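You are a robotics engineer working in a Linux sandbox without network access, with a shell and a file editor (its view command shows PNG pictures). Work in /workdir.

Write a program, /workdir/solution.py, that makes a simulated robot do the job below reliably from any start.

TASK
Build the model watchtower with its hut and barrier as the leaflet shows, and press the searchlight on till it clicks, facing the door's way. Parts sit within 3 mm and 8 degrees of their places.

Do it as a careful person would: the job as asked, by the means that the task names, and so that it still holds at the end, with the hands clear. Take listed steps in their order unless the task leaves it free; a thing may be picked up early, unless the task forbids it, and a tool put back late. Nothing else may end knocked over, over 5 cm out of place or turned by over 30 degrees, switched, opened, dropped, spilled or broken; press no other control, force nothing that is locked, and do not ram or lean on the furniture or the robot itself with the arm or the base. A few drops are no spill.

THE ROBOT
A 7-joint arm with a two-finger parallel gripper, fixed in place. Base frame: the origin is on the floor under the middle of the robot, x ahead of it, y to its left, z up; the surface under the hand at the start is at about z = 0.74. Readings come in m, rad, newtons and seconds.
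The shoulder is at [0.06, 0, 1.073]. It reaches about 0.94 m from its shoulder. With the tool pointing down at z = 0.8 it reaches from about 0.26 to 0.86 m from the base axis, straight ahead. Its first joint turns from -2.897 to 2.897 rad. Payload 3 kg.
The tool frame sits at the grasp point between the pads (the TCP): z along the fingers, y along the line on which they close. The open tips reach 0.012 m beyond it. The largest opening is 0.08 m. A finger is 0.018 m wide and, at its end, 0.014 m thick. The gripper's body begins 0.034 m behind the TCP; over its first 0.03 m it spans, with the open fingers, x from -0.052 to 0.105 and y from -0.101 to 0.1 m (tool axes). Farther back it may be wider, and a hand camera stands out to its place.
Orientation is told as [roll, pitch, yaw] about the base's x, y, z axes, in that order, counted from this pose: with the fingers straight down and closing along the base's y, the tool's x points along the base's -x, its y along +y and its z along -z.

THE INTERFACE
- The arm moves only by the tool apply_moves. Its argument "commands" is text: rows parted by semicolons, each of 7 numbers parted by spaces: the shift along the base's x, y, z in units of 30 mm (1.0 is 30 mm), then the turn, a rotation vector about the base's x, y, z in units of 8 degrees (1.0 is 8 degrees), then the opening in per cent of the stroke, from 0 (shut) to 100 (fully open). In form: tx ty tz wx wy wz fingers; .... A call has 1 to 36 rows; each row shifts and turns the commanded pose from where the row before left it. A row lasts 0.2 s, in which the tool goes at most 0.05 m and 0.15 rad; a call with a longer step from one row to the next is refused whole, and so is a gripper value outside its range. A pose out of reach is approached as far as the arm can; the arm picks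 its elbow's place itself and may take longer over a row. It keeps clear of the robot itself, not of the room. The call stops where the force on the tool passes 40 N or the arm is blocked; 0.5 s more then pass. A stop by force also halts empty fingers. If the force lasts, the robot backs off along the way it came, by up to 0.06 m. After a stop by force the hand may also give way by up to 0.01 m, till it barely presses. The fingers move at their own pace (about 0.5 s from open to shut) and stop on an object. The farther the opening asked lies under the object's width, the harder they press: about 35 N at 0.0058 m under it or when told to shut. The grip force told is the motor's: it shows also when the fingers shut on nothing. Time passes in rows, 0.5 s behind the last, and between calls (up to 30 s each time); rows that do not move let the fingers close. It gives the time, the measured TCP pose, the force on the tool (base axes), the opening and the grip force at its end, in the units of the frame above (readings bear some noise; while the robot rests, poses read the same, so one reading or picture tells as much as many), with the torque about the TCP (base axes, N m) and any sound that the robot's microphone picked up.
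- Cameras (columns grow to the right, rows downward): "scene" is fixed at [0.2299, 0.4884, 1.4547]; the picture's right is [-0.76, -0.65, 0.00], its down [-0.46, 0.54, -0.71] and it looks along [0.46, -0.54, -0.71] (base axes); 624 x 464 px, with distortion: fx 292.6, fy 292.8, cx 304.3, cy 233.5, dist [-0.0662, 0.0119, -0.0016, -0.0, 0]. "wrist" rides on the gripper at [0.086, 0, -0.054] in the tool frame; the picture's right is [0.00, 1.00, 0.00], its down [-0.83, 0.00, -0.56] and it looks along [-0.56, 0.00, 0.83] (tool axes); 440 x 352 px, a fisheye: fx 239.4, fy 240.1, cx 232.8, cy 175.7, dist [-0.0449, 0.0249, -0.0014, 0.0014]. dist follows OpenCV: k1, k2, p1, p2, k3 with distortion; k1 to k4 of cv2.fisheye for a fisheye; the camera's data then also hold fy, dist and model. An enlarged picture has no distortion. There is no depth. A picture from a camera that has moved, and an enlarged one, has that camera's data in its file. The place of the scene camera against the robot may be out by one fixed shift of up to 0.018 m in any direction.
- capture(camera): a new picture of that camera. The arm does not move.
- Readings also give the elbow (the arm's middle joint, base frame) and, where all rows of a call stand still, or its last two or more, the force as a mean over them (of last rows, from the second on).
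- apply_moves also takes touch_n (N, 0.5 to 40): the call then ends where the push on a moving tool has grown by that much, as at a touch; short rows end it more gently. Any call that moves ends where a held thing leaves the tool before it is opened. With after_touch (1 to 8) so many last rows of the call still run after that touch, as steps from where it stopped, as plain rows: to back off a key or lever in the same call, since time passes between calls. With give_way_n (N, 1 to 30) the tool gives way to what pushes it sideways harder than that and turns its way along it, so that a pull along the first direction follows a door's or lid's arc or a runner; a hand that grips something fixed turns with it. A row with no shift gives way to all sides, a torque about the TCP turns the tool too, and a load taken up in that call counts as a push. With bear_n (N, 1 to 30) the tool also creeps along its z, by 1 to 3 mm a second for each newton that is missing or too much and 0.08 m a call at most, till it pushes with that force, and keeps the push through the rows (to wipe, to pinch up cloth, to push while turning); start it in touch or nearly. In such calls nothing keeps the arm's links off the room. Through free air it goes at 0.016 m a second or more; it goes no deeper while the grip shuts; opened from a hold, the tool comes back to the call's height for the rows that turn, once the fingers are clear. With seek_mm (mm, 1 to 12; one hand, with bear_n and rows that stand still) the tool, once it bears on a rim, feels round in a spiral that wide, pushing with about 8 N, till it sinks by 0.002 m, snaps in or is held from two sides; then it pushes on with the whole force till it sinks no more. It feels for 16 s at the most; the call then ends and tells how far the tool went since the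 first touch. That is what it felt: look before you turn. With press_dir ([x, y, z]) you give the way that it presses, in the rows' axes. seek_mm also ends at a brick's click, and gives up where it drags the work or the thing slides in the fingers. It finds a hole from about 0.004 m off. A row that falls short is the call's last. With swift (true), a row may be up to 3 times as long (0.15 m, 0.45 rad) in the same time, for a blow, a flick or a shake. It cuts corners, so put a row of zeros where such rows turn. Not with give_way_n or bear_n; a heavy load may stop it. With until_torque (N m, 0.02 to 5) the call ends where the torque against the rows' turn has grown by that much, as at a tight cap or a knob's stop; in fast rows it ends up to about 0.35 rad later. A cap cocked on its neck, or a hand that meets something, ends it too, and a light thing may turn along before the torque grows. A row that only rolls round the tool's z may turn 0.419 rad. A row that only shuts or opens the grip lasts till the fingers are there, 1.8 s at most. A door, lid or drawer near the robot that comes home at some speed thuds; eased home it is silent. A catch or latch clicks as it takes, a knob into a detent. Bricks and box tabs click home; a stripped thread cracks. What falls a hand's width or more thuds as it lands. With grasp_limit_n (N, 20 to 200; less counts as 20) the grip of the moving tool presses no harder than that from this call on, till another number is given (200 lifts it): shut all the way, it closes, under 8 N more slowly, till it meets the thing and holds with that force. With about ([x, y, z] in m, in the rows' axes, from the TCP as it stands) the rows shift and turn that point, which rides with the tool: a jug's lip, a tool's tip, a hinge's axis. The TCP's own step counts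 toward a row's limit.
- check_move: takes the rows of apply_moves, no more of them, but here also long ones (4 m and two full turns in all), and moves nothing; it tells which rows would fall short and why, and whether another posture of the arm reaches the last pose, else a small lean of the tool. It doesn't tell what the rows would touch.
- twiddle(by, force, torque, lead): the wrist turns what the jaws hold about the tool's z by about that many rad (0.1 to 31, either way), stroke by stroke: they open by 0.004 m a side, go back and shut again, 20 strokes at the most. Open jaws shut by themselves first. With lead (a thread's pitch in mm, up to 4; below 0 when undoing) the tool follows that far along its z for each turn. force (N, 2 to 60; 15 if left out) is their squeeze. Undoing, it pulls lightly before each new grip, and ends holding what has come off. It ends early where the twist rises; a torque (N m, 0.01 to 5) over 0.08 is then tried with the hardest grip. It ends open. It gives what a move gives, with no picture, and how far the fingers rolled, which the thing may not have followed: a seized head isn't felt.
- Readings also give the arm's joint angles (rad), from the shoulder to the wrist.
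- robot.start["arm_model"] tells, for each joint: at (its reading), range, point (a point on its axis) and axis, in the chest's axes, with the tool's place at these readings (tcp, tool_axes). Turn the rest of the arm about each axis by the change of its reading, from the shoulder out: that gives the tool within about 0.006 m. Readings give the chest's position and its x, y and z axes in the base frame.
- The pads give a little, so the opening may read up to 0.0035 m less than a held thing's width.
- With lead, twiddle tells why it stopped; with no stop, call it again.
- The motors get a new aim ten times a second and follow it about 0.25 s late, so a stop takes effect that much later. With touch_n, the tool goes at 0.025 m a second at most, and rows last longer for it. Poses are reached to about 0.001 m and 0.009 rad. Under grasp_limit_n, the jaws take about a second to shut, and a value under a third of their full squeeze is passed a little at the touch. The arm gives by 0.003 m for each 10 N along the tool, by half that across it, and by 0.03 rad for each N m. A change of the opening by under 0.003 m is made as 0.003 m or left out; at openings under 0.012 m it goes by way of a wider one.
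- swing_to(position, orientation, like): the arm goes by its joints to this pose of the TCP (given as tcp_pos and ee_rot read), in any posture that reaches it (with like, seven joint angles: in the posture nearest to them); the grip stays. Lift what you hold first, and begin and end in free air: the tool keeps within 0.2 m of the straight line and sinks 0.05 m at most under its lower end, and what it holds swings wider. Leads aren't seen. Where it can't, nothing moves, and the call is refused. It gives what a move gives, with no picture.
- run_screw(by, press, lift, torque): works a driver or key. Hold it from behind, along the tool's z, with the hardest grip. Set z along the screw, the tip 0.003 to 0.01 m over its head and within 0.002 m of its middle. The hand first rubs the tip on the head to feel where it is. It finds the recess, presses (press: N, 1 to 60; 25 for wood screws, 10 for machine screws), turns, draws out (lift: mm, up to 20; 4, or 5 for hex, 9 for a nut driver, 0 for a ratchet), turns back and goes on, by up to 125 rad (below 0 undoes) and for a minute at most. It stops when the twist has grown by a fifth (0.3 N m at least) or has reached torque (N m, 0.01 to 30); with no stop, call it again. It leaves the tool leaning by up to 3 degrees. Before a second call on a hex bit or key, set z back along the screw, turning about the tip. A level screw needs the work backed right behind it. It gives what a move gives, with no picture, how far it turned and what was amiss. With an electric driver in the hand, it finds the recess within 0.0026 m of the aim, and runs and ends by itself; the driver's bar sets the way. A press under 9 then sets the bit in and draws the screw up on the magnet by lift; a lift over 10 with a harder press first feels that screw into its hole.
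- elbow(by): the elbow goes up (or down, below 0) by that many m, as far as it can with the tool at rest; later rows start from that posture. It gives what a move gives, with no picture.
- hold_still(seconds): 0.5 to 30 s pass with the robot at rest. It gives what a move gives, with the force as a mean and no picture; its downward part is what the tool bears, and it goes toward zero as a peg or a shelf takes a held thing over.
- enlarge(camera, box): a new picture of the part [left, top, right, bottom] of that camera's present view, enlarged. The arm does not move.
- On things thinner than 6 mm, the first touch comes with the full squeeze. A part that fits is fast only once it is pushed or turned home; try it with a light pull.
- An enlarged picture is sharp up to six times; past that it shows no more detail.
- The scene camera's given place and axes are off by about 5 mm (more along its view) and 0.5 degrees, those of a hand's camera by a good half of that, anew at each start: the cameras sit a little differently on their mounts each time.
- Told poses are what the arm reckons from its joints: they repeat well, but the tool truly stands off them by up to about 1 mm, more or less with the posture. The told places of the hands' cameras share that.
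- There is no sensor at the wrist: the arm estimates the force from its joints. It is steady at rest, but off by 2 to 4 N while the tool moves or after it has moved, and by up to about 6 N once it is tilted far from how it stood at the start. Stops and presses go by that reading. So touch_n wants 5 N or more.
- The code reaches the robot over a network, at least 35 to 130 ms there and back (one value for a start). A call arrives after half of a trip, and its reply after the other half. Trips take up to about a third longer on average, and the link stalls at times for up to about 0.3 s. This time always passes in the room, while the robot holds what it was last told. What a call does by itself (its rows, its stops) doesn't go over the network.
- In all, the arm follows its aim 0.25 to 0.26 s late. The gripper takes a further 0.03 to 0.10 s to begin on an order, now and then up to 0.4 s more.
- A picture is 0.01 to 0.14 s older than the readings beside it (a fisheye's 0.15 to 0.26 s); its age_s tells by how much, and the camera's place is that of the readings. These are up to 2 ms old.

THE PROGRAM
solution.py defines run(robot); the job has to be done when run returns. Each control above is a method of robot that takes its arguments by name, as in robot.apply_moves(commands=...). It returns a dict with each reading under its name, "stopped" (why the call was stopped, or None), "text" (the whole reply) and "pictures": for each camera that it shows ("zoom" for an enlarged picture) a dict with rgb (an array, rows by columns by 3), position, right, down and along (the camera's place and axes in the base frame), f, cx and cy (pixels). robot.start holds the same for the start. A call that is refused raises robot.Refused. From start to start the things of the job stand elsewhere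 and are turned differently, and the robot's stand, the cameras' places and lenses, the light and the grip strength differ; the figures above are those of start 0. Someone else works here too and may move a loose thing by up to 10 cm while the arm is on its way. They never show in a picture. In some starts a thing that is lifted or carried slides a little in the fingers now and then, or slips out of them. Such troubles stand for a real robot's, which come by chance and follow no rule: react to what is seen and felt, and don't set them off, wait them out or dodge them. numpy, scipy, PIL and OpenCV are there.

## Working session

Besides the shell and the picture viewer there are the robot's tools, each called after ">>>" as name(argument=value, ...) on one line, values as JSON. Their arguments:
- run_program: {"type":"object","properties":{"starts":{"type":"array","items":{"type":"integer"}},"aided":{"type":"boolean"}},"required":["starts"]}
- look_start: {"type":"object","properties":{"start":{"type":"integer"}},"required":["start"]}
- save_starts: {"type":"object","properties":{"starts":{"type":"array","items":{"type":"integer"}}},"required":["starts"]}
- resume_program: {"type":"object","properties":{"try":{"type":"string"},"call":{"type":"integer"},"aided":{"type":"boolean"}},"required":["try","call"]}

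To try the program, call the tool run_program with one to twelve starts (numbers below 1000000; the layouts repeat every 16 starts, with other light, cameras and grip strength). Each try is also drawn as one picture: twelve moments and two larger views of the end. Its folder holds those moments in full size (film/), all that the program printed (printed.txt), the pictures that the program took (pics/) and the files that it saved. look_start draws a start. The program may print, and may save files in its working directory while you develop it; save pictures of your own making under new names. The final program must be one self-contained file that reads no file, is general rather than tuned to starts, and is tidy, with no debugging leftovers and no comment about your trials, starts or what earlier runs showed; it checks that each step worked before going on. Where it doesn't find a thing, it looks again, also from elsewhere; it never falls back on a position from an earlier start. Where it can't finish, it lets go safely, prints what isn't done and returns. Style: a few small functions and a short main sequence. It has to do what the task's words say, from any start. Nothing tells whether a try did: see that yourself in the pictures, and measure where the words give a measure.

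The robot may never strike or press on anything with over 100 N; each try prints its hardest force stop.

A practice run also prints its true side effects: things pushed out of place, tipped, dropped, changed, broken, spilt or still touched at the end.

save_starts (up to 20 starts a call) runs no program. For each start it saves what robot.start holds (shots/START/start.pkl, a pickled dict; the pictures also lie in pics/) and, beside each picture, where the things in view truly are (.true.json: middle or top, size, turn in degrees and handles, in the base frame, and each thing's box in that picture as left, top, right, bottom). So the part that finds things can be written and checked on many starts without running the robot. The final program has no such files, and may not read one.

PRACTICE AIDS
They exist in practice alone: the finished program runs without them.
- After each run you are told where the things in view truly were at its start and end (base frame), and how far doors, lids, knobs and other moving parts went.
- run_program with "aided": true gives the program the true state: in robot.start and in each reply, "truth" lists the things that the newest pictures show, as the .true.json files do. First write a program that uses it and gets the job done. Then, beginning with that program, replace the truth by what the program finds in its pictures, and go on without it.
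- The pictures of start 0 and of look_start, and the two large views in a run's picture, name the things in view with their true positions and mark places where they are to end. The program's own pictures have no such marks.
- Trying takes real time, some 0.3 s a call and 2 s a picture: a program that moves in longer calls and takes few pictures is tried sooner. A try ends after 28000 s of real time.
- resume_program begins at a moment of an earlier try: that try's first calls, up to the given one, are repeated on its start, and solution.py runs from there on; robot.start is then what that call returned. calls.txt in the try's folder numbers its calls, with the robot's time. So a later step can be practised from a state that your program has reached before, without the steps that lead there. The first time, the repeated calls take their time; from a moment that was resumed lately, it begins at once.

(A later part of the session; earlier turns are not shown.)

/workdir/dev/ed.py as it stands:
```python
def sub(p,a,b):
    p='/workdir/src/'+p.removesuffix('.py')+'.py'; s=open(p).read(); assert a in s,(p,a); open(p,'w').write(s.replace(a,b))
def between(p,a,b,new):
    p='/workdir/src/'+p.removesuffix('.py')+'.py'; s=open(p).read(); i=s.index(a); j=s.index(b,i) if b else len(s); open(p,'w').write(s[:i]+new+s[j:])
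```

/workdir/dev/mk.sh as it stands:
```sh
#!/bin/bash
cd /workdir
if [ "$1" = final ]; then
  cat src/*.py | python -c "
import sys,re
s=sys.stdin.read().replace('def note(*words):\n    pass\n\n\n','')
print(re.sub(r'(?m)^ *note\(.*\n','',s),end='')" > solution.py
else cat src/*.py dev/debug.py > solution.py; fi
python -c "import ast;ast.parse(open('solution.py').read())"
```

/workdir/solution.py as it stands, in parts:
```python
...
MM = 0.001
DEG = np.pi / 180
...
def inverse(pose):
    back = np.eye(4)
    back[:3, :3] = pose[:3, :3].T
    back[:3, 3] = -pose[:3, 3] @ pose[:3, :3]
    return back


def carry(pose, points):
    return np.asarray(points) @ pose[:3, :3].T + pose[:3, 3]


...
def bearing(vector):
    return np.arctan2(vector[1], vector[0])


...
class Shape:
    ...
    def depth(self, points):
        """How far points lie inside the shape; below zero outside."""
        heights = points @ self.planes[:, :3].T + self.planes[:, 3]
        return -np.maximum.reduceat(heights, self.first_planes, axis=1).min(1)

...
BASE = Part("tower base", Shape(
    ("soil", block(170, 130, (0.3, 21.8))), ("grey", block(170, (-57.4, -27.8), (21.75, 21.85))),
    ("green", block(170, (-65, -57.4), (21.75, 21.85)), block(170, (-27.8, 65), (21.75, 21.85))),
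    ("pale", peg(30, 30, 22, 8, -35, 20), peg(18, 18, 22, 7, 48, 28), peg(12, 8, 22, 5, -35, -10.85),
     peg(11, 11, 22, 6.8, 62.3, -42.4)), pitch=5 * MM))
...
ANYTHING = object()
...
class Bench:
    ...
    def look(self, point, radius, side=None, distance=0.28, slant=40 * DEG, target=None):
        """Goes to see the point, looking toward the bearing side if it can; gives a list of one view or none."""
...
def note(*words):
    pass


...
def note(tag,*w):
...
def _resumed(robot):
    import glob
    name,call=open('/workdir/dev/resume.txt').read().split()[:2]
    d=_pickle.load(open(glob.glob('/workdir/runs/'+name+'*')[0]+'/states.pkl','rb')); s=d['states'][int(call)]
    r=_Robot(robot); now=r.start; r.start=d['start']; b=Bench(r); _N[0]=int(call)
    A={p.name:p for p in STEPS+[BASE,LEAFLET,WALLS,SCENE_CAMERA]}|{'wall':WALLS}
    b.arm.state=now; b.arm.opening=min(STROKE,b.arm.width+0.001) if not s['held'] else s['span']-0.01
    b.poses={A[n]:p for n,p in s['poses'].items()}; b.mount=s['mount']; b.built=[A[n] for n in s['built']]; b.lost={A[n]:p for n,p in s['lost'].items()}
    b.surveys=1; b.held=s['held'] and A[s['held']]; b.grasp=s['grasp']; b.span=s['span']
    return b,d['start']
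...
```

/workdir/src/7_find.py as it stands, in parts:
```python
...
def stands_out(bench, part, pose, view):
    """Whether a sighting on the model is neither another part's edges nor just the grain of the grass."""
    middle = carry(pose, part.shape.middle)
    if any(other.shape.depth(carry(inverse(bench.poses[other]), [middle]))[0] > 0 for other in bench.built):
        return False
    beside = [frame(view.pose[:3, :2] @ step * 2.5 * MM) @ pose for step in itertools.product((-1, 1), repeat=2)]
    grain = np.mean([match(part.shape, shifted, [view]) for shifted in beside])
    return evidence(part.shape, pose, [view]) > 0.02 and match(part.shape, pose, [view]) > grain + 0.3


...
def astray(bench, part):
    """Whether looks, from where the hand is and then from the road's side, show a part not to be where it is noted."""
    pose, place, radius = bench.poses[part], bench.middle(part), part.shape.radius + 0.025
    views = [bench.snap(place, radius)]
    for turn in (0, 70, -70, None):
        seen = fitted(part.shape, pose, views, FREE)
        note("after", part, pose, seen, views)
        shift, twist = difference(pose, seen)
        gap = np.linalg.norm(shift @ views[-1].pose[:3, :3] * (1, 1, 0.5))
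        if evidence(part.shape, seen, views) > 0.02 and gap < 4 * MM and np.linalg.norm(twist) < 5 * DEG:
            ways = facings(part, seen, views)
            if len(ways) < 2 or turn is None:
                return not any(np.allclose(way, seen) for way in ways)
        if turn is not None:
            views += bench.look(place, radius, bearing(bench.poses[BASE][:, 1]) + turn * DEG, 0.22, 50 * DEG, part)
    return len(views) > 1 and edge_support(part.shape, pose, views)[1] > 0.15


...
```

>>> resume_program(try="028_start136", call=320, aided=true)

```text
start 136: the program ran to its end; ended at 1317 s after 487 calls; force stops 0; side effects: none; picture: runs/032_start136/film.png
truly, at the start (base frame, m): tower base middle [0.624, 0.146, 0.755], turned -4.0 degrees; door storey middle [0.388, -0.013, 0.77], turned -176.0 degrees; slit storey middle [0.564, 0.476, 0.763], turned -6.0 degrees; window storey middle [0.71, 0.004, 0.766], turned 119.0 degrees; tower ledge middle [0.529, 0.327, 0.751], turned 59.0 degrees; lookout cabin middle [0.727, 0.281, 0.762], turned -3.0 degrees; railed roof middle [0.768, 0.188, 0.752], turned -12.0 degrees; door stair middle [0.785, 0.452, 0.749], turned 96.0 degrees; sentry hut middle [0.636, 0.33, 0.764], turned 42.0 degrees; pointed roof middle [0.766, -0.108, 0.751], turned 88.0 degrees; striped barrier middle [0.507, -0.07, 0.752], turned -70.0 degrees; searchlight middle [0.584, -0.001, 0.75], turned -129.0 degrees
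truly, at the end (base frame, m): tower base middle [0.624, 0.146, 0.755], turned -4.0 degrees; door storey middle [0.591, 0.169, 0.792], turned -4.0 degrees; slit storey middle [0.591, 0.169, 0.837], turned -4.0 degrees; window storey middle [0.635, 0.132, 0.793], turned -128.0 degrees; tower ledge middle [0.529, 0.328, 0.751], turned 59.0 degrees; lookout cabin middle [0.727, 0.281, 0.762], turned -3.0 degrees; railed roof middle [0.435, 0.381, 0.752], turned -49.0 degrees; sentry hut middle [0.675, 0.17, 0.786], turned -4.0 degrees; pointed roof middle [0.675, 0.171, 0.815], turned 86.0 degrees; striped barrier middle [0.656, 0.1, 0.774], turned -1.0 degrees; searchlight middle [0.584, -0.001, 0.75], turned -129.0 degrees; leaflet middle [0.924, 0.167, 0.873], turned -92.0 degrees
built 6 ['#341 the window storey is not where it was', '#520 the window storey is not to be seen', '#594 the window storey is not where it was', '#681 the window storey is not to be seen', '#709 there is no clear way for the arm', '#720 the window storey is not where it was', '#807 the window storey is not to be seen', "EXC  SystemError('dev limit')\n                                        ^^^^^^^^^^^^^^^^^^^^^^^^^^^^^^\nSystemError: dev limit\n"]
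```

```bash
cd /workdir && cut -c1-200 runs/032_start136/log.txt | head -90
```

```text
320 544s plan tower ledge FINAL grasp [ 0.   0.  16.5] z[ 0.  0. -1.] x[-0.  1.  0.] span58 open74/74 goal[591.2 169.2 897. ] up1.0 j3 0.0/0.0 cpu4
328 561s take tower ledge [-0.1  0.1  0.2] [-0.  -0.   0.1] m0.88/0.52 [529.2 327.9 751.3] T[529 327 751] y59 t0
331 567s grip -0.6 27.3 [0.5, -0.5, 1.1]
335 571s held tower ledge [0.4 0.8 0.3] [0.  0.1 0.1] m0.86/0.41
335 571s support window storey [-1.2 -0.3  0. ] [-0.   0.1  1.4] m0.30/0.56 [590.1 168.9 878.5] T[635 132 793] y-128 t90
341 584s TROUBLE the window storey is not where it was
Trying anew: the window storey is not where it was.
  ~345 like [-0.1  0.   0.   2.   0.2  1.1 -1.7] got [ 0.1  0.  -0.2  2.   0.2  1.1 -1.7] from [ 0.2  0.  -0.1  2.1  0.2  1.  -0.8]
346 592s seen tower base [ 0.1  0.1 -0.3] [-0.  -0.  -0.1] m0.89/1.90 [624.6 146.7 754.9] T[624 146 755] y-4 t0
347 592s after striped barrier [-0.4  0.2  0.1] [-0.6 -0.1  0.8] m0.58/0.45 [656.1 101.5 774.1] T[656 100 774] y-1 t0
348 592s after window storey [ 0.6 -2.4  2. ] [-0.2 -0.5  0.3] m0.10/0.59 [591.6 166.9 880.5] T[635 132 793] y-128 t90
350 594s after window storey [ 0.6 -2.7  2.5] [ 0.1 -0.6  0.3] m0.09/1.07 [591.5 166.5 881. ] T[635 132 793] y-128 t90
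352 597s after window storey [ 0.8 -0.2  0.6] [ 0.2 -0.3  0. ] m0.08/1.67 [591.8 168.9 879.1] T[635 132 793] y-128 t90
356 603s after window storey [-0.5 -0.  -0.2] [-0.2  0.5  0.3] m0.11/2.15 [591.  169.3 878.3] T[635 132 793] y-128 t90
357 603s after door stair [-0.1  0.7 -0.7] [ 0.  -0.   0.2] m0.85/0.24 [588.5 135.1 770.3] T[588 134 771] y-4 t0
358 603s after slit storey [-0.3  0.2 -0.5] [ 0.1 -0.2  0.2] m0.39/0.27 [590.8 169.4 836.5] T[428 112 762] y-105 t90
358 603s after slit storey [-0.3  0.2 -0.5] [ 0.1 -0.2  0.2] m0.39/0.27 [590.8 169.4 836.5] T[428 112 762] y-105 t90
358 603s after slit storey [-0.3  0.2 -0.5] [ 0.1 -0.2  0.2] m0.39/0.27 [590.8 169.4 836.5] T[428 112 762] y-105 t90
358 603s after slit storey [-0.3  0.2 -0.5] [ 0.1 -0.2  0.2] m0.39/0.27 [590.8 169.4 836.5] T[428 112 762] y-105 t90
359 603s after pointed roof [0.3 0.8 0.5] [-0.1 -0.   2.6] m0.50/0.07 [674.9 171.6 816. ] T[675 171 815] y86 t0
362 608s after pointed roof [ 0.3  1.6 -0.2] [0.3 0.1 0.1] m0.80/0.37 [674.9 172.3 815.4] T[675 171 815] y86 t0
520 888s TROUBLE the window storey is not to be seen
Trying anew: the window storey is not to be seen.
524 896s seen tower base [-0.   0.3 -0.1] [ 0.  -0.  -0.2] m0.91/1.90 [624.5 146.8 755. ] T[624 146 755] y-4 t0
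525 896s after striped barrier [-0.6  0.1  0.3] [-0.6 -0.1  0.7] m0.59/0.45 [655.9 101.5 774.2] T[656 100 774] y-1 t0
526 896s after door stair [-1.   0.7 -0.4] [-0.4  0.3  0.1] m0.81/0.24 [587.6 135.2 770.6] T[588 134 771] y-4 t0
527 896s after slit storey [-0.6 -0.7 -0. ] [0.  0.8 1.1] m0.16/0.52 [590.9 168.5 837. ] T[428 112 762] y-105 t90
529 898s after slit storey [-0.5  0.4 -0.4] [-0.4  1.   0.9] m0.15/0.90 [591.1 169.7 836.6] T[428 112 762] y-105 t90
531 900s after slit storey [-0.1 -0.1  0.3] [-0.4  0.3  0.1] m0.21/1.57 [591.2 169.2 837.3] T[428 112 762] y-105 t90
535 908s after slit storey [-0.5  0.7 -0.5] [-0.3  0.7  0.9] m0.19/1.83 [591.  170.  836.5] T[428 112 762] y-105 t90
536 908s after pointed roof [ 2.3  1.  -0.5] [-0.  -0.5  0.2] m0.80/0.12 [676.8 171.8 815.1] T[675 171 815] y86 t0
537 908s after door storey [-0.   0.5 -0.9] [-0.1 -0.  -0.1] m0.91/0.13 [591.2 169.7 791.1] T[591 169 792] y-4 t0
541 915s after door storey [0.2 0.7 0.2] [-0.3 -0.7  0.7] m0.78/0.39 [591.  170.  792.2] T[591 169 792] y-4 t0
568 955s seen window storey [0. 0. 0.] [0. 0. 0.] m0.65/0.07 [698.2 176.8 772.8] T[635 132 793] y-128 t90
568 955s plan slit storey FINAL grasp [ 0.   0.  28.8] z[-0.8  0.  -0.6] x[ 0.6 -0.  -0.8] span44 open60/60 goal[591.2 169.2 814. ] up1.0 j3 0.0/0.0 cpu76
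572 962s take slit storey [ 0.2 -0.1 -0.1] [-0.3 -1.  -0. ] m0.87/0.33 [428.5 112.6 762.4] T[428 112 762] y-105 t90
575 968s grip 0.0 26.7 [2.1, -1.9, 2.2]
581 976s held slit storey [ 1.   0.1 -0.2] [-0.7 -0.2 -0.2] m0.78/0.41
581 976s support door storey [-0.3  0.1 -0.2] [ 0.1 -0.1  0.3] m0.80/0.44 [590.9 169.2 791.8] T[591 169 792] y-4 t0
583 980s held slit storey [-0.2  0.3  0.2] [-0.2 -0.  -0. ] m0.78/0.41
583 980s support door storey [0.  0.1 0.1] [-0.  -0.  -0.1] m0.78/0.39 [590.9 169.3 791.9] T[591 169 792] y-4 t0
583 980s aim [ 0.8 -0.4 -0.7] [0.1 0.1 0. ]
584 984s down T [0.  0.1 0.2] [-0.  -0.   0.1] [0.4, 0.6, 2.0]
588 988s after slit storey [-0.2  0.2  0.3] [-0.1 -0.1  0.2] m0.90/0.33 [591.  169.4 837.3] T[591 169 837] y-4 t0
588 988s plan window storey FINAL grasp [14.7  0.  38. ] z[-1.   0.  -0.2] x[-0.2  0.   1. ] span44 open60/60 goal[591.2 169.2 852. ] up1.0 j3 0.0/0.0 cpu81
594 1000s take window storey [-0.  -0.1  0. ] [ 0.4  0.3 -0.2] m0.34/0.43 [698.1 176.7 772.8] T[635 132 793] y-128 t90
594 1000s TROUBLE the window storey is not where it was
Trying anew: the window storey is not where it was.
597 1003s seen tower base [-0.9  0.  -0.3] [-0.1 -0.   0. ] m0.89/1.91 [623.6 146.6 754.9] T[624 146 755] y-4 t0
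598 1003s after slit storey [-0.3  1.4 -0.1] [ 0.4 -0.2  0.2] m0.86/0.49 [590.8 170.4 836.9] T[591 169 837] y-4 t0
599 1003s after striped barrier [-0.5  0.2 -0.1] [-0.7 -0.1  0.6] m0.58/0.43 [656.  101.6 773.8] T[656 100 774] y-1 t0
600 1003s after door stair [-1.   1.3 -1.7] [-0.5  0.4  0.1] m0.84/0.20 [587.6 135.8 769.3] T[588 134 771] y-4 t0
601 1003s after pointed roof [ 1.   3.7 -2.1] [ 0.2 -0.1 -0.1] m0.78/0.35 [675.6 174.4 813.4] T[675 171 815] y86 t0
681 1132s TROUBLE the window storey is not to be seen
Trying anew: the window storey is not to be seen.
685 1140s seen tower base [-0.2  0.5  0.1] [-0.1 -0.1 -0.1] m0.89/1.90 [624.3 147.1 755.2] T[624 146 755] y-4 t0
686 1140s after slit storey [-0.5  1.6  0.2] [ 0.5 -0.3  0.2] m0.85/0.53 [590.6 170.6 837.2] T[591 169 837] y-4 t0
687 1140s after striped barrier [-0.6  0.   0.5] [-0.7 -0.6  2.9] m0.88/0.44 [655.8 100.4 774.2] T[656 100 774] y-1 t0
688 1140s after door stair [-1.   1.  -0.6] [-0.1  0.3  0.1] m0.82/0.20 [587.6 135.4 770.5] T[588 134 771] y-4 t0
689 1140s after pointed roof [ 0.9  3.9 -1.8] [ 0.2 -0.1 -0. ] m0.79/0.35 [675.5 174.7 813.7] T[675 171 815] y86 t0
708 1164s seen window storey [0. 0. 0.] [0. 0. 0.] m0.82/0.08 [699.8 178.6 775.4] T[635 132 793] y-128 t90
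708 1164s plan window storey FINAL grasp [ 7.3  0.  38. ] z[-0.9  0.  -0.3] x[ 0.3 -0.  -0.9] span44 open60/60 goal[591.2 169.2 852. ] up1.0 j3 0.0/0.0 cpu108
709 1169s TROUBLE there is no clear way for the arm
Trying anew: there is no clear way for the arm.
712 1174s seen tower base [-0.9  1.  -0.9] [0.  0.1 0.1] m0.86/1.83 [623.7 147.5 754.3] T[624 146 755] y-4 t0
713 1174s after slit storey [-0.6  1.4 -0.2] [ 0.2 -0.2  0.2] m0.86/0.48 [590.6 170.5 836.8] T[591 169 837] y-4 t0
714 1174s after striped barrier [-0.7  0.1 -0.1] [-0.7 -0.1  0.5] m0.60/0.44 [655.8 101.6 773.9] T[656 100 774] y-1 t0
715 1174s after door stair [-1.1  0.2 -0.3] [-0.6  0.3  0. ] m0.79/0.24 [587.5 134.7 770.7] T[588 134 771] y-4 t0
716 1174s after pointed roof [ 0.6  3.3 -1.6] [ 0.4 -0.1  0. ] m0.79/0.35 [675.2 174.  813.9] T[675 171 815] y86 t0
716 1174s plan window storey FINAL grasp [ 7.3  0.  41.7] z[-1.   0.  -0.2] x[ 0.2 -0.  -1. ] span44 open60/60 goal[591.2 169.2 852. ] up1.0 j3 0.0/0.0 cpu115
720 1186s take window storey [-7.5 -0.4 -0. ] [-0.1  0.1 -2.4] m0.37/0.22 [692.3 177.  775.3] T[635 132 793] y-128 t90
720 1186s TROUBLE the window storey is not where it was
Trying anew: the window storey is not where it was.
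723 1190s seen tower base [0.7 1.  0.4] [ 0.  -0.1  0.1] m0.89/1.85 [625.2 147.5 755.6] T[624 146 755] y-4 t0
724 1190s after slit storey [-0.4  1.4 -0.2] [ 0.3 -0.2  0.2] m0.86/0.48 [590.7 170.5 836.8] T[591 169 837] y-4 t0
725 1190s after striped barrier [-0.6  0.1  0.4] [-0.4 -0.2  0.8] m0.60/0.45 [655.8 101.4 774.3] T[656 100 774] y-1 t0
726 1190s after door stair [-1.2  0.3  0. ] [-0.2  0.9  0.6] m0.78/0.28 [587.5 134.8 771.1] T[588 134 771] y-4 t0
727 1190s after pointed roof [ 0.7  3.1 -1.3] [ 0.3  0.  -0. ] m0.78/0.35 [675.3 173.9 814.3] T[675 171 815] y86 t0
807 1317s TROUBLE the window storey is not to be seen
Traceback (most recent call last):
  File "solution.py", line 1733, in build
    advance(bench)
    ~~~~~~~^^^^^^^
  File "solution.py", line 1710, in advance
    move_one(bench, due)
    ~~~~~~~~^^^^^^^^^^^^
  File "solution.py", line 1695, in move_one
    for part in candidates(bench, due):
                ~~~~~~~~~~^^^^^^^^^^^^
  File "solution.py", line 1683, in candidates
```

```bash
cd /workdir && sed -n '/^class Shape/,$p' src/1_geometry.py | head -110
```

```text
class Shape:
    """Convex solids, given as (colour, corners, ...), with marks along their edges and spots on their skin."""

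    def __init__(self, *groups, pitch=4 * MM, shade=0.0):
        self.pitch, self.shade = pitch, shade
        self.solids = [(colour, ConvexHull(corners)) for colour, *many in groups for corners in many]
        planes = [np.unique(hull.equations.round(7), axis=0) for _, hull in self.solids]
        self.planes = np.vstack(planes)
        self.first_planes = np.cumsum([0] + [len(p) for p in planes[:-1]])
        self.corners = np.vstack([hull.points[hull.vertices] for _, hull in self.solids])
        self.middle = (self.corners.min(0) + self.corners.max(0)) / 2
        self.radius = np.linalg.norm(self.corners - self.middle, axis=1).max()
        self.mark_edges(pitch)
        self.spot_skin(pitch)
        self.cloud = np.vstack([self.corners, self.marks, self.spots])

    def depth(self, points):
        """How far points lie inside the shape; below zero outside."""
        heights = points @ self.planes[:, :3].T + self.planes[:, 3]
        return -np.maximum.reduceat(heights, self.first_planes, axis=1).min(1)

    def mark_edges(self, pitch):
        marks = []
        for _, hull in self.solids:
            for (a, b), normals in hull_edges(hull):
                length = np.linalg.norm(b - a)
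                count = max(1, round(length / pitch))
                if length > 0.6 * MM:
                    marks += [np.r_[a + (b - a) * (i + 0.5) / count, (b - a) / count, normals.ravel()]
                              for i in range(count)]
        marks = np.array(marks)
        open_faces = [self.depth(marks[:, :3] + 0.05 * MM * (marks[:, a:a + 3] - marks[:, b:b + 3])) < 0
                      for a, b in ((6, 9), (9, 6))]
        marks = marks[(open_faces[0] | open_faces[1]) & (self.depth(marks[:, :3]) < 0.01 * MM)]
        self.marks, self.spans, self.sides = marks[:, :3], marks[:, 3:6], marks[:, 6:].reshape(-1, 2, 3)
        self.rounded = np.sum(self.sides[:, 0] * self.sides[:, 1], axis=1) > np.cos(19 * DEG)

    def spot_skin(self, pitch):
        random, spots, normals, colours = np.random.default_rng(0), [], [], []
        for colour, hull in self.solids:
            triangles = hull.points[hull.simplices]
            areas = np.linalg.norm(np.cross(*(triangles[:, 1:] - triangles[:, :1]).transpose(1, 0, 2)), axis=1)
            chosen = random.choice(len(areas), int(hull.area / pitch ** 2) + 8, p=areas / areas.sum())
            spots.append(np.einsum("nk,nkd->nd", random.dirichlet([1, 1, 1], len(chosen)), triangles[chosen]))
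            normals.append(hull.equations[chosen, :3])
            colours += [colour] * len(chosen)
        spots, normals = np.vstack(spots), np.vstack(normals)
        bare = self.depth(spots + 0.02 * MM * normals) < 0
        self.spots, self.normals, self.colours = spots[bare], normals[bare], np.array(colours)[bare]

    def hides(self, points, eye, margin=-0.15 * MM):
        """Which points the shape, grown by the margin, hides from the eye (all in its own axes)."""
        rays = eye - points - 0.015 * unit(eye - points)
        heights = points @ self.planes[:, :3].T + self.planes[:, 3] - margin
        slopes = rays @ self.planes[:, :3].T + 1e-12
        crossing = -heights / slopes
        enter = np.maximum.reduceat(np.where(slopes < 0, crossing, 0), self.first_planes, axis=1)
        leave = np.minimum.reduceat(np.where(slopes > 0, crossing, 1), self.first_planes, axis=1)
        return (np.maximum(enter, 0) < np.minimum(leave, 1)).any(1)

    def marks_seen_from(self, eye):
        facing = np.einsum("nsd,nd->ns", self.sides, unit(eye - self.marks)) > 0
        seen = np.flatnonzero(np.where(self.rounded, facing[:, 0] != facing[:, 1], facing.any(1)))
        return seen[~self.hides(self.marks[seen], eye)]

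    def spots_seen_from(self, eye):
        seen = np.flatnonzero(np.sum(self.normals * unit(eye - self.spots), axis=1) > 0.2)
        return seen[~self.hides(self.spots[seen], eye)]
```

```bash
cd /workdir && cat > tmp/e.py <<'E'
import sys; sys.path.insert(0,'/workdir/dev')
from ed import *
sub('7_find.py','''    middle = carry(pose, part.shape.middle)
    if any(other.shape.depth(carry(inverse(bench.poses[other]), [middle]))[0] > 0 for other in bench.built):
        return False
''','''    points = carry(pose, np.vstack([part.shape.middle, part.shape.cloud]))
    for other in bench.built:
        depths = other.shape.depth(carry(inverse(bench.poses[other]), points))
        if depths[0] > 0 or depths.max() > 7 * MM:
            return False
''')
sub('7_find.py','''            views += bench.look(place, radius, bearing(bench.poses[BASE][:, 1]) + turn * DEG, 0.22, 50 * DEG, part)
''','''            wish = place, radius, bearing(bench.poses[BASE][:, 1]) + turn * DEG, 0.22, 50 * DEG
            views += bench.look(*wish, part) or bench.look(*wish, ANYTHING)
''')
E
python tmp/e.py; dev/mk.sh final; wc -l solution.py; grep -c "note(" solution.py; grep -n "open(\|truth\|pickle" solution.py | head
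```

```text
1740 solution.py
0
```

>>> run_program(starts=[200,201,202,203,204,205,206,207,208,209,210,211])

```text
start 200: the program ran to its end; ended at 732 s after 425 calls; force stops 0; side effects: none; picture: runs/033_start200/film.png
truly, at the start (base frame, m): tower base middle [0.624, 0.146, 0.755], turned -4.0 degrees; door storey middle [0.388, -0.013, 0.77], turned -176.0 degrees; slit storey middle [0.564, 0.476, 0.763], turned -6.0 degrees; window storey middle [0.71, 0.004, 0.766], turned 119.0 degrees; tower ledge middle [0.529, 0.327, 0.751], turned 59.0 degrees; lookout cabin middle [0.727, 0.281, 0.762], turned -3.0 degrees; railed roof middle [0.768, 0.188, 0.752], turned -12.0 degrees; door stair middle [0.785, 0.452, 0.749], turned 96.0 degrees; sentry hut middle [0.636, 0.33, 0.764], turned 42.0 degrees; pointed roof middle [0.766, -0.108, 0.751], turned 88.0 degrees; striped barrier middle [0.507, -0.07, 0.752], turned -70.0 degrees; searchlight middle [0.584, -0.001, 0.75], turned -129.0 degrees
truly, at the end (base frame, m): tower base middle [0.624, 0.146, 0.755], turned -4.0 degrees; door storey middle [0.591, 0.169, 0.792], turned -4.0 degrees; slit storey middle [0.592, 0.169, 0.837], turned -4.0 degrees; window storey middle [0.592, 0.168, 0.878], turned 175.0 degrees; tower ledge middle [0.592, 0.168, 0.908], turned 85.0 degrees; lookout cabin middle [0.592, 0.168, 0.933], turned -5.0 degrees; railed roof middle [0.593, 0.168, 0.959], turned -95.0 degrees; door stair middle [0.589, 0.134, 0.771], turned -4.0 degrees; sentry hut middle [0.675, 0.17, 0.786], turned -4.0 degrees; pointed roof middle [0.675, 0.17, 0.815], turned 86.0 degrees; striped barrier middle [0.656, 0.101, 0.774], turned -4.0 degrees; searchlight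 middle [0.593, 0.167, 0.979], turned -5.0 degrees; leaflet middle [0.924, 0.167, 0.873], turned -92.0 degrees
All parts are in place.

start 201: the program ran to its end; ended at 420 s after 249 calls; force stops 0; side effects: none; picture: runs/033_start201/film.png
truly, at the start (base frame, m): tower base middle [0.495, 0.209, 0.755], turned -165.0 degrees; door storey middle [0.418, -0.017, 0.77], turned -19.0 degrees; slit storey middle [0.639, 0.188, 0.763], turned 102.0 degrees; window storey middle [0.739, 0.131, 0.766], turned -78.0 degrees; tower ledge middle [0.732, 0.228, 0.751], turned -88.0 degrees; lookout cabin middle [0.563, 0.424, 0.762], turned 27.0 degrees; railed roof middle [0.658, 0.072, 0.752], turned 180.0 degrees; door stair middle [0.743, 0.542, 0.749], turned -175.0 degrees; sentry hut middle [0.673, 0.564, 0.764], turned 41.0 degrees; pointed roof middle [0.779, -0.076, 0.751], turned 52.0 degrees; striped barrier middle [0.572, -0.073, 0.752], turned 9.0 degrees; searchlight middle [0.587, 0.037, 0.75], turned 72.0 degrees
truly, at the end (base frame, m): tower base middle [0.494, 0.209, 0.755], turned -165.0 degrees; door storey middle [0.533, 0.198, 0.792], turned -165.0 degrees; slit storey middle [0.533, 0.198, 0.837], turned 105.0 degrees; window storey middle [0.739, 0.131, 0.766], turned -78.0 degrees; tower ledge middle [0.732, 0.228, 0.751], turned -88.0 degrees; lookout cabin middle [0.563, 0.424, 0.762], turned 27.0 degrees; railed roof middle [0.658, 0.072, 0.752], turned 180.0 degrees; door stair middle [0.789, 0.575, 0.749], turned -165.0 degrees; sentry hut middle [0.455, 0.169, 0.786], turned -165.0 degrees; pointed roof middle [0.456, 0.17, 0.815], turned 15.0 degrees; striped barrier middle [0.572, -0.073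, 0.752], turned 9.0 degrees; searchlight middle [0.587, 0.037, 0.75], turned 72.0 degrees
Trying anew: the door stair is not where it was.
Trying anew: no grasp reaches the door stair.
Trying anew: no grasp reaches the door stair.
Trying anew: no grasp reaches the door stair.
Trying anew: no grasp reaches the door stair.
Trying anew: no grasp reaches the door stair.
Trying anew: no grasp reaches the door stair.
Trying anew: no grasp reaches the door stair.
Trying anew: no grasp reaches the door stair.
Trying anew: no grasp reaches the door stair.
Trying anew: no grasp reaches the door stair.
Giving up: ten tries in a row brought no part to its seat.
Not in place: door stair, window storey, striped barrier, tower ledge, lookout cabin, railed roof, searchlight.

start 202: the program ran to its end; ended at 710 s after 414 calls; force stops 0; side effects: none; picture: runs/033_start202/film.png
truly, at the start (base frame, m): tower base middle [0.594, 0.236, 0.755], turned -1.0 degrees; door storey middle [0.751, 0.059, 0.77], turned 43.0 degrees; slit storey middle [0.532, 0.418, 0.763], turned -10.0 degrees; window storey middle [0.651, 0.117, 0.766], turned -11.0 degrees; tower ledge middle [0.721, 0.441, 0.751], turned -94.0 degrees; lookout cabin middle [0.756, 0.353, 0.762], turned 80.0 degrees; railed roof middle [0.492, -0.088, 0.752], turned 145.0 degrees; door stair middle [0.504, 0.355, 0.749], turned -41.0 degrees; sentry hut middle [0.635, 0.553, 0.764], turned 173.0 degrees; pointed roof middle [0.885, -0.031, 0.751], turned -167.0 degrees; striped barrier middle [0.595, -0.045, 0.752], turned 175.0 degrees; searchlight middle [0.685, -0.083, 0.75], turned 69.0 degrees
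truly, at the end (base frame, m): tower base middle [0.594, 0.236, 0.755], turned -1.0 degrees; door storey middle [0.56, 0.258, 0.792], turned -1.0 degrees; slit storey middle [0.56, 0.258, 0.837], turned -1.0 degrees; window storey middle [0.56, 0.258, 0.878], turned -1.0 degrees; tower ledge middle [0.56, 0.258, 0.908], turned -91.0 degrees; lookout cabin middle [0.56, 0.259, 0.933], turned 89.0 degrees; railed roof middle [0.56, 0.259, 0.959], turned 179.0 degrees; door stair middle [0.559, 0.222, 0.771], turned -1.0 degrees; sentry hut middle [0.643, 0.263, 0.786], turned -1.0 degrees; pointed roof middle [0.643, 0.264, 0.815], turned -92.0 degrees; striped barrier middle [0.628, 0.194, 0.774], turned -1.0 degrees; searchlight middle [0.56, 0.258, 0.979], turned -1.0 degrees
All parts are in place.

start 203: the program ran to its end; ended at 710 s after 412 calls; force stops 0; side effects: none; picture: runs/033_start203/film.png
truly, at the start (base frame, m): tower base middle [0.729, 0.183, 0.755], turned -90.0 degrees; door storey middle [0.565, -0.144, 0.77], turned -94.0 degrees; slit storey middle [0.563, 0.452, 0.763], turned 146.0 degrees; window storey middle [0.599, 0.092, 0.766], turned -8.0 degrees; tower ledge middle [0.528, 0.338, 0.751], turned -58.0 degrees; lookout cabin middle [0.76, 0.355, 0.762], turned -94.0 degrees; railed roof middle [0.704, 0.016, 0.752], turned -120.0 degrees; door stair middle [0.751, 0.467, 0.749], turned -28.0 degrees; sentry hut middle [0.572, 0.209, 0.764], turned -122.0 degrees; pointed roof middle [0.547, -0.073, 0.751], turned -114.0 degrees; striped barrier middle [0.473, 0.04, 0.752], turned -29.0 degrees; searchlight middle [0.651, -0.164, 0.75], turned 127.0 degrees
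truly, at the end (base frame, m): tower base middle [0.729, 0.183, 0.755], turned -90.0 degrees; door storey middle [0.749, 0.218, 0.792], turned -90.0 degrees; slit storey middle [0.749, 0.219, 0.837], turned 90.0 degrees; window storey middle [0.749, 0.219, 0.878], turned 0.0 degrees; tower ledge middle [0.75, 0.219, 0.908], turned -90.0 degrees; lookout cabin middle [0.75, 0.219, 0.933], turned -90.0 degrees; railed roof middle [0.75, 0.22, 0.959], turned -90.0 degrees; door stair middle [0.714, 0.218, 0.771], turned -90.0 degrees; sentry hut middle [0.757, 0.135, 0.786], turned -90.0 degrees; pointed roof middle [0.757, 0.135, 0.815], turned 0.0 degrees; striped barrier middle [0.687, 0.148, 0.774], turned -90.0 degrees; searchlight middle [0.75, 0.22, 0.979], turned -90.0 degrees; leaflet middle [0.927, 0.165, 0.873], turned -90.0 degrees
Trying anew: the sentry hut is not where it was.
All parts are in place.

start 204: the program ran to its end; ended at 727 s after 427 calls; force stops 0; side effects: none; picture: runs/033_start204/film.png
truly, at the start (base frame, m): tower base middle [0.522, 0.255, 0.755], turned -64.0 degrees; door storey middle [0.418, -0.065, 0.77], turned -52.0 degrees; slit storey middle [0.708, 0.475, 0.763], turned -140.0 degrees; window storey middle [0.761, 0.014, 0.766], turned -140.0 degrees; tower ledge middle [0.506, 0.437, 0.751], turned -59.0 degrees; lookout cabin middle [0.685, 0.287, 0.762], turned -79.0 degrees; railed roof middle [0.661, -0.191, 0.752], turned 33.0 degrees; door stair middle [0.653, 0.146, 0.749], turned -41.0 degrees; sentry hut middle [0.754, 0.294, 0.764], turned 167.0 degrees; pointed roof middle [0.568, 0.1, 0.751], turned -71.0 degrees; striped barrier middle [0.819, -0.169, 0.752], turned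 -88.0 degrees; searchlight middle [0.528, -0.087, 0.75], turned 20.0 degrees
truly, at the end (base frame, m): tower base middle [0.521, 0.255, 0.755], turned -65.0 degrees; door storey middle [0.525, 0.296, 0.792], turned -65.0 degrees; slit storey middle [0.525, 0.296, 0.837], turned -65.0 degrees; window storey middle [0.525, 0.296, 0.878], turned -65.0 degrees; tower ledge middle [0.525, 0.297, 0.908], turned -65.0 degrees; lookout cabin middle [0.525, 0.297, 0.933], turned -65.0 degrees; railed roof middle [0.525, 0.298, 0.959], turned 116.0 degrees; door stair middle [0.493, 0.28, 0.771], turned -64.0 degrees; sentry hut middle [0.568, 0.224, 0.786], turned -65.0 degrees; pointed roof middle [0.568, 0.224, 0.815], turned -65.0 degrees; striped barrier middle [0.498, 0.205, 0.774], turned -65.0 degrees; searchlight middle [0.524, 0.297, 0.979], turned -64.0 degrees
All parts are in place.

start 205: the program ran to its end; ended at 801 s after 510 calls; force stops 0; side effects: none; picture: runs/033_start205/film.png
truly, at the start (base frame, m): tower base middle [0.397, 0.583, 0.755], turned -50.0 degrees; door storey middle [0.305, 0.722, 0.77], turned -27.0 degrees; slit storey middle [0.22, 0.569, 0.763], turned 84.0 degrees; window storey middle [0.541, 0.41, 0.766], turned -42.0 degrees; tower ledge middle [0.551, 0.533, 0.751], turned 58.0 degrees; lookout cabin middle [0.224, 0.796, 0.762], turned 124.0 degrees; railed roof middle [0.428, 0.74, 0.752], turned -108.0 degrees; door stair middle [0.16, 0.653, 0.749], turned -82.0 degrees; sentry hut middle [0.375, 0.432, 0.764], turned -78.0 degrees; pointed roof middle [0.482, 0.675, 0.751], turned 13.0 degrees; striped barrier middle [0.344, 0.345, 0.752], turned 158.0 degrees; searchlight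 middle [0.588, 0.467, 0.75], turned -175.0 degrees
truly, at the end (base frame, m): tower base middle [0.397, 0.583, 0.755], turned -51.0 degrees; door storey middle [0.39, 0.623, 0.792], turned -51.0 degrees; slit storey middle [0.39, 0.623, 0.837], turned 39.0 degrees; window storey middle [0.39, 0.623, 0.878], turned -51.0 degrees; tower ledge middle [0.39, 0.624, 0.908], turned 39.0 degrees; lookout cabin middle [0.391, 0.624, 0.933], turned 129.0 degrees; railed roof middle [0.391, 0.624, 0.959], turned -141.0 degrees; door stair middle [0.363, 0.601, 0.771], turned -51.0 degrees; sentry hut middle [0.449, 0.563, 0.786], turned -50.0 degrees; pointed roof middle [0.449, 0.563, 0.815], turned 40.0 degrees; striped barrier middle [0.386, 0.529, 0.774], turned -50.0 degrees; searchlight middle [0.39, 0.624, 0.979], turned -51.0 degrees
Trying anew: the striped barrier does not sit where it should.
All parts are in place.

start 206: the program ran to its end; ended at 723 s after 423 calls; force stops 0; side effects: none; picture: runs/033_start206/film.png
truly, at the start (base frame, m): tower base middle [0.693, 0.151, 0.755], turned 25.0 degrees; door storey middle [0.519, 0.132, 0.77], turned 149.0 degrees; slit storey middle [0.763, 0.38, 0.763], turned -136.0 degrees; window storey middle [0.757, -0.17, 0.766], turned 106.0 degrees; tower ledge middle [0.593, 0.496, 0.751], turned -168.0 degrees; lookout cabin middle [0.5, 0.228, 0.762], turned -123.0 degrees; railed roof middle [0.584, -0.104, 0.752], turned 8.0 degrees; door stair middle [0.585, 0.278, 0.749], turned -30.0 degrees; sentry hut middle [0.458, 0.503, 0.764], turned 54.0 degrees; pointed roof middle [0.661, 0.381, 0.751], turned 166.0 degrees; striped barrier middle [0.759, -0.015, 0.752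], turned 139.0 degrees; searchlight middle [0.42, 0.164, 0.75], turned -180.0 degrees
truly, at the end (base frame, m): tower base middle [0.693, 0.151, 0.755], turned 24.0 degrees; door storey middle [0.653, 0.155, 0.792], turned 24.0 degrees; slit storey middle [0.654, 0.155, 0.837], turned -66.0 degrees; window storey middle [0.654, 0.155, 0.878], turned 114.0 degrees; tower ledge middle [0.654, 0.155, 0.908], turned -156.0 degrees; lookout cabin middle [0.655, 0.155, 0.933], turned -156.0 degrees; railed roof middle [0.655, 0.155, 0.959], turned 24.0 degrees; door stair middle [0.667, 0.123, 0.771], turned 25.0 degrees; sentry hut middle [0.725, 0.197, 0.786], turned 24.0 degrees; pointed roof middle [0.725, 0.196, 0.815], turned 114.0 degrees; striped barrier middle [0.743, 0.127, 0.774], turned 25.0 degrees; searchlight middle [0.655, 0.155, 0.979], turned 24.0 degrees; leaflet middle [0.934, 0.225, 0.873], turned -90.0 degrees
All parts are in place.

start 207: the program ran to its end; ended at 1463 s after 597 calls; force stops 0; side effects: none; picture: runs/033_start207/film.png
truly, at the start (base frame, m): tower base middle [0.707, 0.252, 0.755], turned -103.0 degrees; door storey middle [0.826, 0.021, 0.77], turned 124.0 degrees; slit storey middle [0.708, 0.512, 0.763], turned 42.0 degrees; window storey middle [0.412, 0.25, 0.766], turned -105.0 degrees; tower ledge middle [0.692, 0.415, 0.751], turned 57.0 degrees; lookout cabin middle [0.538, 0.404, 0.762], turned -130.0 degrees; railed roof middle [0.61, -0.083, 0.752], turned 102.0 degrees; door stair middle [0.697, 0.597, 0.749], turned -154.0 degrees; sentry hut middle [0.48, 0.523, 0.764], turned 115.0 degrees; pointed roof middle [0.492, 0.113, 0.751], turned 178.0 degrees; striped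 barrier middle [0.562, 0.309, 0.752], turned -157.0 degrees; searchlight middle [0.652, 0.018, 0.75], turned 121.0 degrees
truly, at the end (base frame, m): tower base middle [0.707, 0.252, 0.755], turned -103.0 degrees; door storey middle [0.735, 0.282, 0.792], turned -103.0 degrees; slit storey middle [0.735, 0.282, 0.837], turned -13.0 degrees; window storey middle [0.735, 0.282, 0.878], turned -103.0 degrees; tower ledge middle [0.692, 0.415, 0.751], turned 57.0 degrees; lookout cabin middle [0.538, 0.404, 0.762], turned -130.0 degrees; railed roof middle [0.61, -0.083, 0.752], turned 102.0 degrees; door stair middle [0.7, 0.289, 0.771], turned -103.0 degrees; sentry hut middle [0.724, 0.199, 0.786], turned -103.0 degrees; pointed roof middle [0.724, 0.198, 0.815], turned 167.0 degrees; striped barrier middle [0.39, 0.481, 0.778], turned 1.0 degrees; searchlight middle [0.652, 0.018, 0.75], turned 121.0 degrees
Trying anew: the door storey left the fingers.
Trying anew: the striped barrier left the fingers.
Giving up: ten tries in a row brought no part to its seat.
Not in place: striped barrier, tower ledge, lookout cabin, railed roof, searchlight.

start 208: the program ran to its end; ended at 759 s after 441 calls; force stops 0; side effects: none; picture: runs/033_start208/film.png
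truly, at the start (base frame, m): tower base middle [0.659, 0.324, 0.755], turned -87.0 degrees; door storey middle [0.787, 0.382, 0.77], turned 105.0 degrees; slit storey middle [0.783, 0.498, 0.763], turned -30.0 degrees; window storey middle [0.591, 0.113, 0.766], turned -86.0 degrees; tower ledge middle [0.501, 0.142, 0.751], turned -23.0 degrees; lookout cabin middle [0.699, 0.48, 0.762], turned 34.0 degrees; railed roof middle [0.76, 0.163, 0.752], turned -86.0 degrees; door stair middle [0.583, 0.47, 0.749], turned 14.0 degrees; sentry hut middle [0.519, 0.354, 0.764], turned 60.0 degrees; pointed roof middle [0.769, 0.272, 0.751], turned 83.0 degrees; striped barrier middle [0.65, 0.121, 0.752], turned -86.0 degrees; searchlight middle [0.422, 0.04, 0.75], turned -114.0 degrees
truly, at the end (base frame, m): tower base middle [0.659, 0.324, 0.755], turned -87.0 degrees; door storey middle [0.677, 0.36, 0.792], turned -87.0 degrees; slit storey middle [0.677, 0.36, 0.837], turned 3.0 degrees; window storey middle [0.677, 0.36, 0.878], turned -87.0 degrees; tower ledge middle [0.678, 0.36, 0.908], turned 3.0 degrees; lookout cabin middle [0.678, 0.36, 0.933], turned 3.0 degrees; railed roof middle [0.678, 0.36, 0.959], turned -87.0 degrees; door stair middle [0.642, 0.358, 0.771], turned -87.0 degrees; sentry hut middle [0.69, 0.277, 0.786], turned -86.0 degrees; pointed roof middle [0.69, 0.277, 0.815], turned 94.0 degrees; striped barrier middle [0.619, 0.287, 0.774], turned -87.0 degrees; searchlight middle [0.677, 0.36, 0.979], turned -88.0 degrees
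All parts are in place.

start 209: the program ran to its end; ended at 719 s after 445 calls; force stops 0; side effects: none; picture: runs/033_start209/film.png
truly, at the start (base frame, m): tower base middle [0.6, -0.221, 0.755], turned 97.0 degrees; door storey middle [0.598, -0.484, 0.77], turned -69.0 degrees; slit storey middle [0.615, 0.026, 0.763], turned -62.0 degrees; window storey middle [0.396, -0.476, 0.766], turned 55.0 degrees; tower ledge middle [0.773, -0.295, 0.751], turned -127.0 degrees; lookout cabin middle [0.814, 0.005, 0.762], turned -55.0 degrees; railed roof middle [0.355, -0.264, 0.752], turned 141.0 degrees; door stair middle [0.639, -0.387, 0.749], turned -2.0 degrees; sentry hut middle [0.945, -0.072, 0.764], turned 104.0 degrees; pointed roof middle [0.512, -0.342, 0.751], turned -156.0 degrees; striped barrier middle [0.431, -0.382, 0.752], turned -42.0 degrees; searchlight middle [0.432, -0.624, 0.75], turned -7.0 degrees
truly, at the end (base frame, m): tower base middle [0.6, -0.221, 0.755], turned 97.0 degrees; door storey middle [0.585, -0.259, 0.792], turned 97.0 degrees; slit storey middle [0.585, -0.259, 0.837], turned -83.0 degrees; window storey middle [0.585, -0.258, 0.878], turned 97.0 degrees; tower ledge middle [0.585, -0.258, 0.908], turned -83.0 degrees; lookout cabin middle [0.585, -0.258, 0.933], turned -83.0 degrees; railed roof middle [0.586, -0.258, 0.959], turned -173.0 degrees; door stair middle [0.619, -0.254, 0.771], turned 96.0 degrees; sentry hut middle [0.567, -0.177, 0.786], turned 97.0 degrees; pointed roof middle [0.567, -0.177, 0.815], turned -173.0 degrees; striped barrier middle [0.638, -0.182, 0.774], turned 96.0 degrees; searchlight middle [0.586, -0.258, 0.979], turned 97.0 degrees; leaflet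 middle [0.833, -0.48, 0.873], turned -135.0 degrees
Trying anew: the window storey left the fingers.
Trying anew: the striped barrier is not where it was.
All parts are in place.

start 210: the program ran to its end; ended at 941 s after 527 calls; force stops 0; side effects: none; picture: runs/033_start210/film.png
truly, at the start (base frame, m): tower base middle [0.476, 0.517, 0.755], turned -50.0 degrees; door storey middle [0.824, 0.329, 0.77], turned -14.0 degrees; slit storey middle [0.305, 0.764, 0.763], turned 115.0 degrees; window storey middle [0.432, 0.366, 0.766], turned -159.0 degrees; tower ledge middle [0.34, 0.381, 0.751], turned 47.0 degrees; lookout cabin middle [0.242, 0.538, 0.762], turned 165.0 degrees; railed roof middle [0.524, 0.646, 0.752], turned 138.0 degrees; door stair middle [0.329, 0.51, 0.749], turned -121.0 degrees; sentry hut middle [0.386, 0.717, 0.764], turned 96.0 degrees; pointed roof middle [0.616, 0.382, 0.751], turned 111.0 degrees; striped barrier middle [0.592, 0.22, 0.752], turned 164.0 degrees; searchlight middle [0.79, 0.464, 0.75], turned 51.0 degrees
truly, at the end (base frame, m): tower base middle [0.475, 0.517, 0.755], turned -50.0 degrees; door storey middle [0.468, 0.557, 0.792], turned -50.0 degrees; slit storey middle [0.468, 0.557, 0.837], turned 130.0 degrees; window storey middle [0.468, 0.557, 0.878], turned -140.0 degrees; tower ledge middle [0.469, 0.558, 0.908], turned 130.0 degrees; lookout cabin middle [0.468, 0.558, 0.933], turned 130.0 degrees; railed roof middle [0.468, 0.558, 0.959], turned 130.0 degrees; door stair middle [0.442, 0.534, 0.771], turned -50.0 degrees; sentry hut middle [0.528, 0.498, 0.786], turned -50.0 degrees; pointed roof middle [0.528, 0.498, 0.815], turned 131.0 degrees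; striped barrier middle [0.466, 0.463, 0.774], turned -50.0 degrees; searchlight middle [0.468, 0.558, 0.979], turned -49.0 degrees
Trying anew: the searchlight is not where it was.
All parts are in place.

start 211: the program ran to its end; ended at 683 s after 414 calls; force stops 0; side effects: none; picture: runs/033_start211/film.png
truly, at the start (base frame, m): tower base middle [0.652, 0.12, 0.755], turned -92.0 degrees; door storey middle [0.727, -0.03, 0.77], turned -70.0 degrees; slit storey middle [0.645, 0.487, 0.763], turned -103.0 degrees; window storey middle [0.777, 0.083, 0.766], turned 44.0 degrees; tower ledge middle [0.613, 0.27, 0.751], turned -36.0 degrees; lookout cabin middle [0.484, 0.136, 0.762], turned -71.0 degrees; railed roof middle [0.613, -0.032, 0.752], turned -26.0 degrees; door stair middle [0.798, 0.192, 0.749], turned 71.0 degrees; sentry hut middle [0.779, 0.284, 0.764], turned -66.0 degrees; pointed roof middle [0.755, -0.134, 0.751], turned -11.0 degrees; striped barrier middle [0.552, -0.186, 0.752], turned 26.0 degrees; searchlight middle [0.573, -0.109, 0.75], turned 45.0 degrees
truly, at the end (base frame, m): tower base middle [0.653, 0.12, 0.755], turned -92.0 degrees; door storey middle [0.674, 0.154, 0.792], turned -92.0 degrees; slit storey middle [0.674, 0.154, 0.837], turned -92.0 degrees; window storey middle [0.674, 0.155, 0.878], turned 88.0 degrees; tower ledge middle [0.674, 0.155, 0.908], turned -92.0 degrees; lookout cabin middle [0.674, 0.155, 0.933], turned -92.0 degrees; railed roof middle [0.674, 0.155, 0.959], turned -2.0 degrees; door stair middle [0.639, 0.155, 0.771], turned -92.0 degrees; sentry hut middle [0.679, 0.071, 0.786], turned -92.0 degrees; pointed roof middle [0.679, 0.071,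 0.815], turned -2.0 degrees; striped barrier middle [0.61, 0.086, 0.774], turned -92.0 degrees; searchlight middle [0.673, 0.155, 0.979], turned -92.0 degrees
All parts are in place.
```

```bash
cd /workdir && rm -rf runs/021_* runs/024_* runs/029_* runs/030_* runs/031_*; dev/mk.sh
```

```text
(no output)
```

>>> run_program(starts=[201,207], aided=true)

```text
start 201: the program ran to its end; ended at 921 s after 522 calls; force stops 0; side effects: none; picture: runs/034_start201/film.png
truly, at the start (base frame, m): tower base middle [0.495, 0.209, 0.755], turned -165.0 degrees; door storey middle [0.418, -0.017, 0.77], turned -19.0 degrees; slit storey middle [0.639, 0.188, 0.763], turned 102.0 degrees; window storey middle [0.739, 0.131, 0.766], turned -78.0 degrees; tower ledge middle [0.732, 0.228, 0.751], turned -88.0 degrees; lookout cabin middle [0.563, 0.424, 0.762], turned 27.0 degrees; railed roof middle [0.658, 0.072, 0.752], turned 180.0 degrees; door stair middle [0.743, 0.542, 0.749], turned -175.0 degrees; sentry hut middle [0.673, 0.564, 0.764], turned 41.0 degrees; pointed roof middle [0.779, -0.076, 0.751], turned 52.0 degrees; striped barrier middle [0.572, -0.073, 0.752], turned 9.0 degrees; searchlight middle [0.587, 0.037, 0.75], turned 72.0 degrees
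truly, at the end (base frame, m): tower base middle [0.495, 0.209, 0.755], turned -165.0 degrees; door storey middle [0.534, 0.199, 0.792], turned -165.0 degrees; slit storey middle [0.534, 0.199, 0.837], turned 105.0 degrees; window storey middle [0.534, 0.199, 0.878], turned -75.0 degrees; tower ledge middle [0.535, 0.199, 0.908], turned -75.0 degrees; lookout cabin middle [0.535, 0.199, 0.933], turned 15.0 degrees; railed roof middle [0.535, 0.2, 0.959], turned -165.0 degrees; door stair middle [0.525, 0.232, 0.771], turned -165.0 degrees; sentry hut middle [0.456, 0.169, 0.786], turned -165.0 degrees; pointed roof middle [0.456, 0.169, 0.815], turned 15.0 degrees; striped barrier middle [0.45, 0.24, 0.774], turned -165.0 degrees; searchlight middle [0.535, 0.2, 0.979], turned -164.0 degrees
cpu 203 built 11 ['drag:stair', 'stop:stair', 'stop:searchlight', 'stop:searchlight', 'stop:searchlight', '#457 the searchlight left the fingers']

start 207: the program ran to its end; ended at 802 s after 459 calls; force stops 0; side effects: none; picture: runs/034_start207/film.png
truly, at the start (base frame, m): tower base middle [0.707, 0.252, 0.755], turned -103.0 degrees; door storey middle [0.826, 0.021, 0.77], turned 124.0 degrees; slit storey middle [0.708, 0.512, 0.763], turned 42.0 degrees; window storey middle [0.412, 0.25, 0.766], turned -105.0 degrees; tower ledge middle [0.692, 0.415, 0.751], turned 57.0 degrees; lookout cabin middle [0.538, 0.404, 0.762], turned -130.0 degrees; railed roof middle [0.61, -0.083, 0.752], turned 102.0 degrees; door stair middle [0.697, 0.597, 0.749], turned -154.0 degrees; sentry hut middle [0.48, 0.523, 0.764], turned 115.0 degrees; pointed roof middle [0.492, 0.113, 0.751], turned 178.0 degrees; striped barrier middle [0.562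, 0.309, 0.752], turned -157.0 degrees; searchlight middle [0.652, 0.018, 0.75], turned 121.0 degrees
truly, at the end (base frame, m): tower base middle [0.706, 0.252, 0.755], turned -103.0 degrees; door storey middle [0.734, 0.282, 0.792], turned -103.0 degrees; slit storey middle [0.734, 0.282, 0.837], turned -13.0 degrees; window storey middle [0.735, 0.282, 0.878], turned -103.0 degrees; tower ledge middle [0.735, 0.282, 0.908], turned 77.0 degrees; lookout cabin middle [0.735, 0.282, 0.933], turned -103.0 degrees; railed roof middle [0.735, 0.282, 0.959], turned 167.0 degrees; door stair middle [0.7, 0.289, 0.771], turned -103.0 degrees; sentry hut middle [0.722, 0.199, 0.786], turned -103.0 degrees; pointed roof middle [0.722, 0.198, 0.815], turned 167.0 degrees; striped barrier middle [0.657, 0.227, 0.774], turned -104.0 degrees; searchlight middle [0.734, 0.282, 0.979], turned -104.0 degrees
cpu 153 built 11 ['drag:stair', 'stop:stair', 'stop:searchlight']
```

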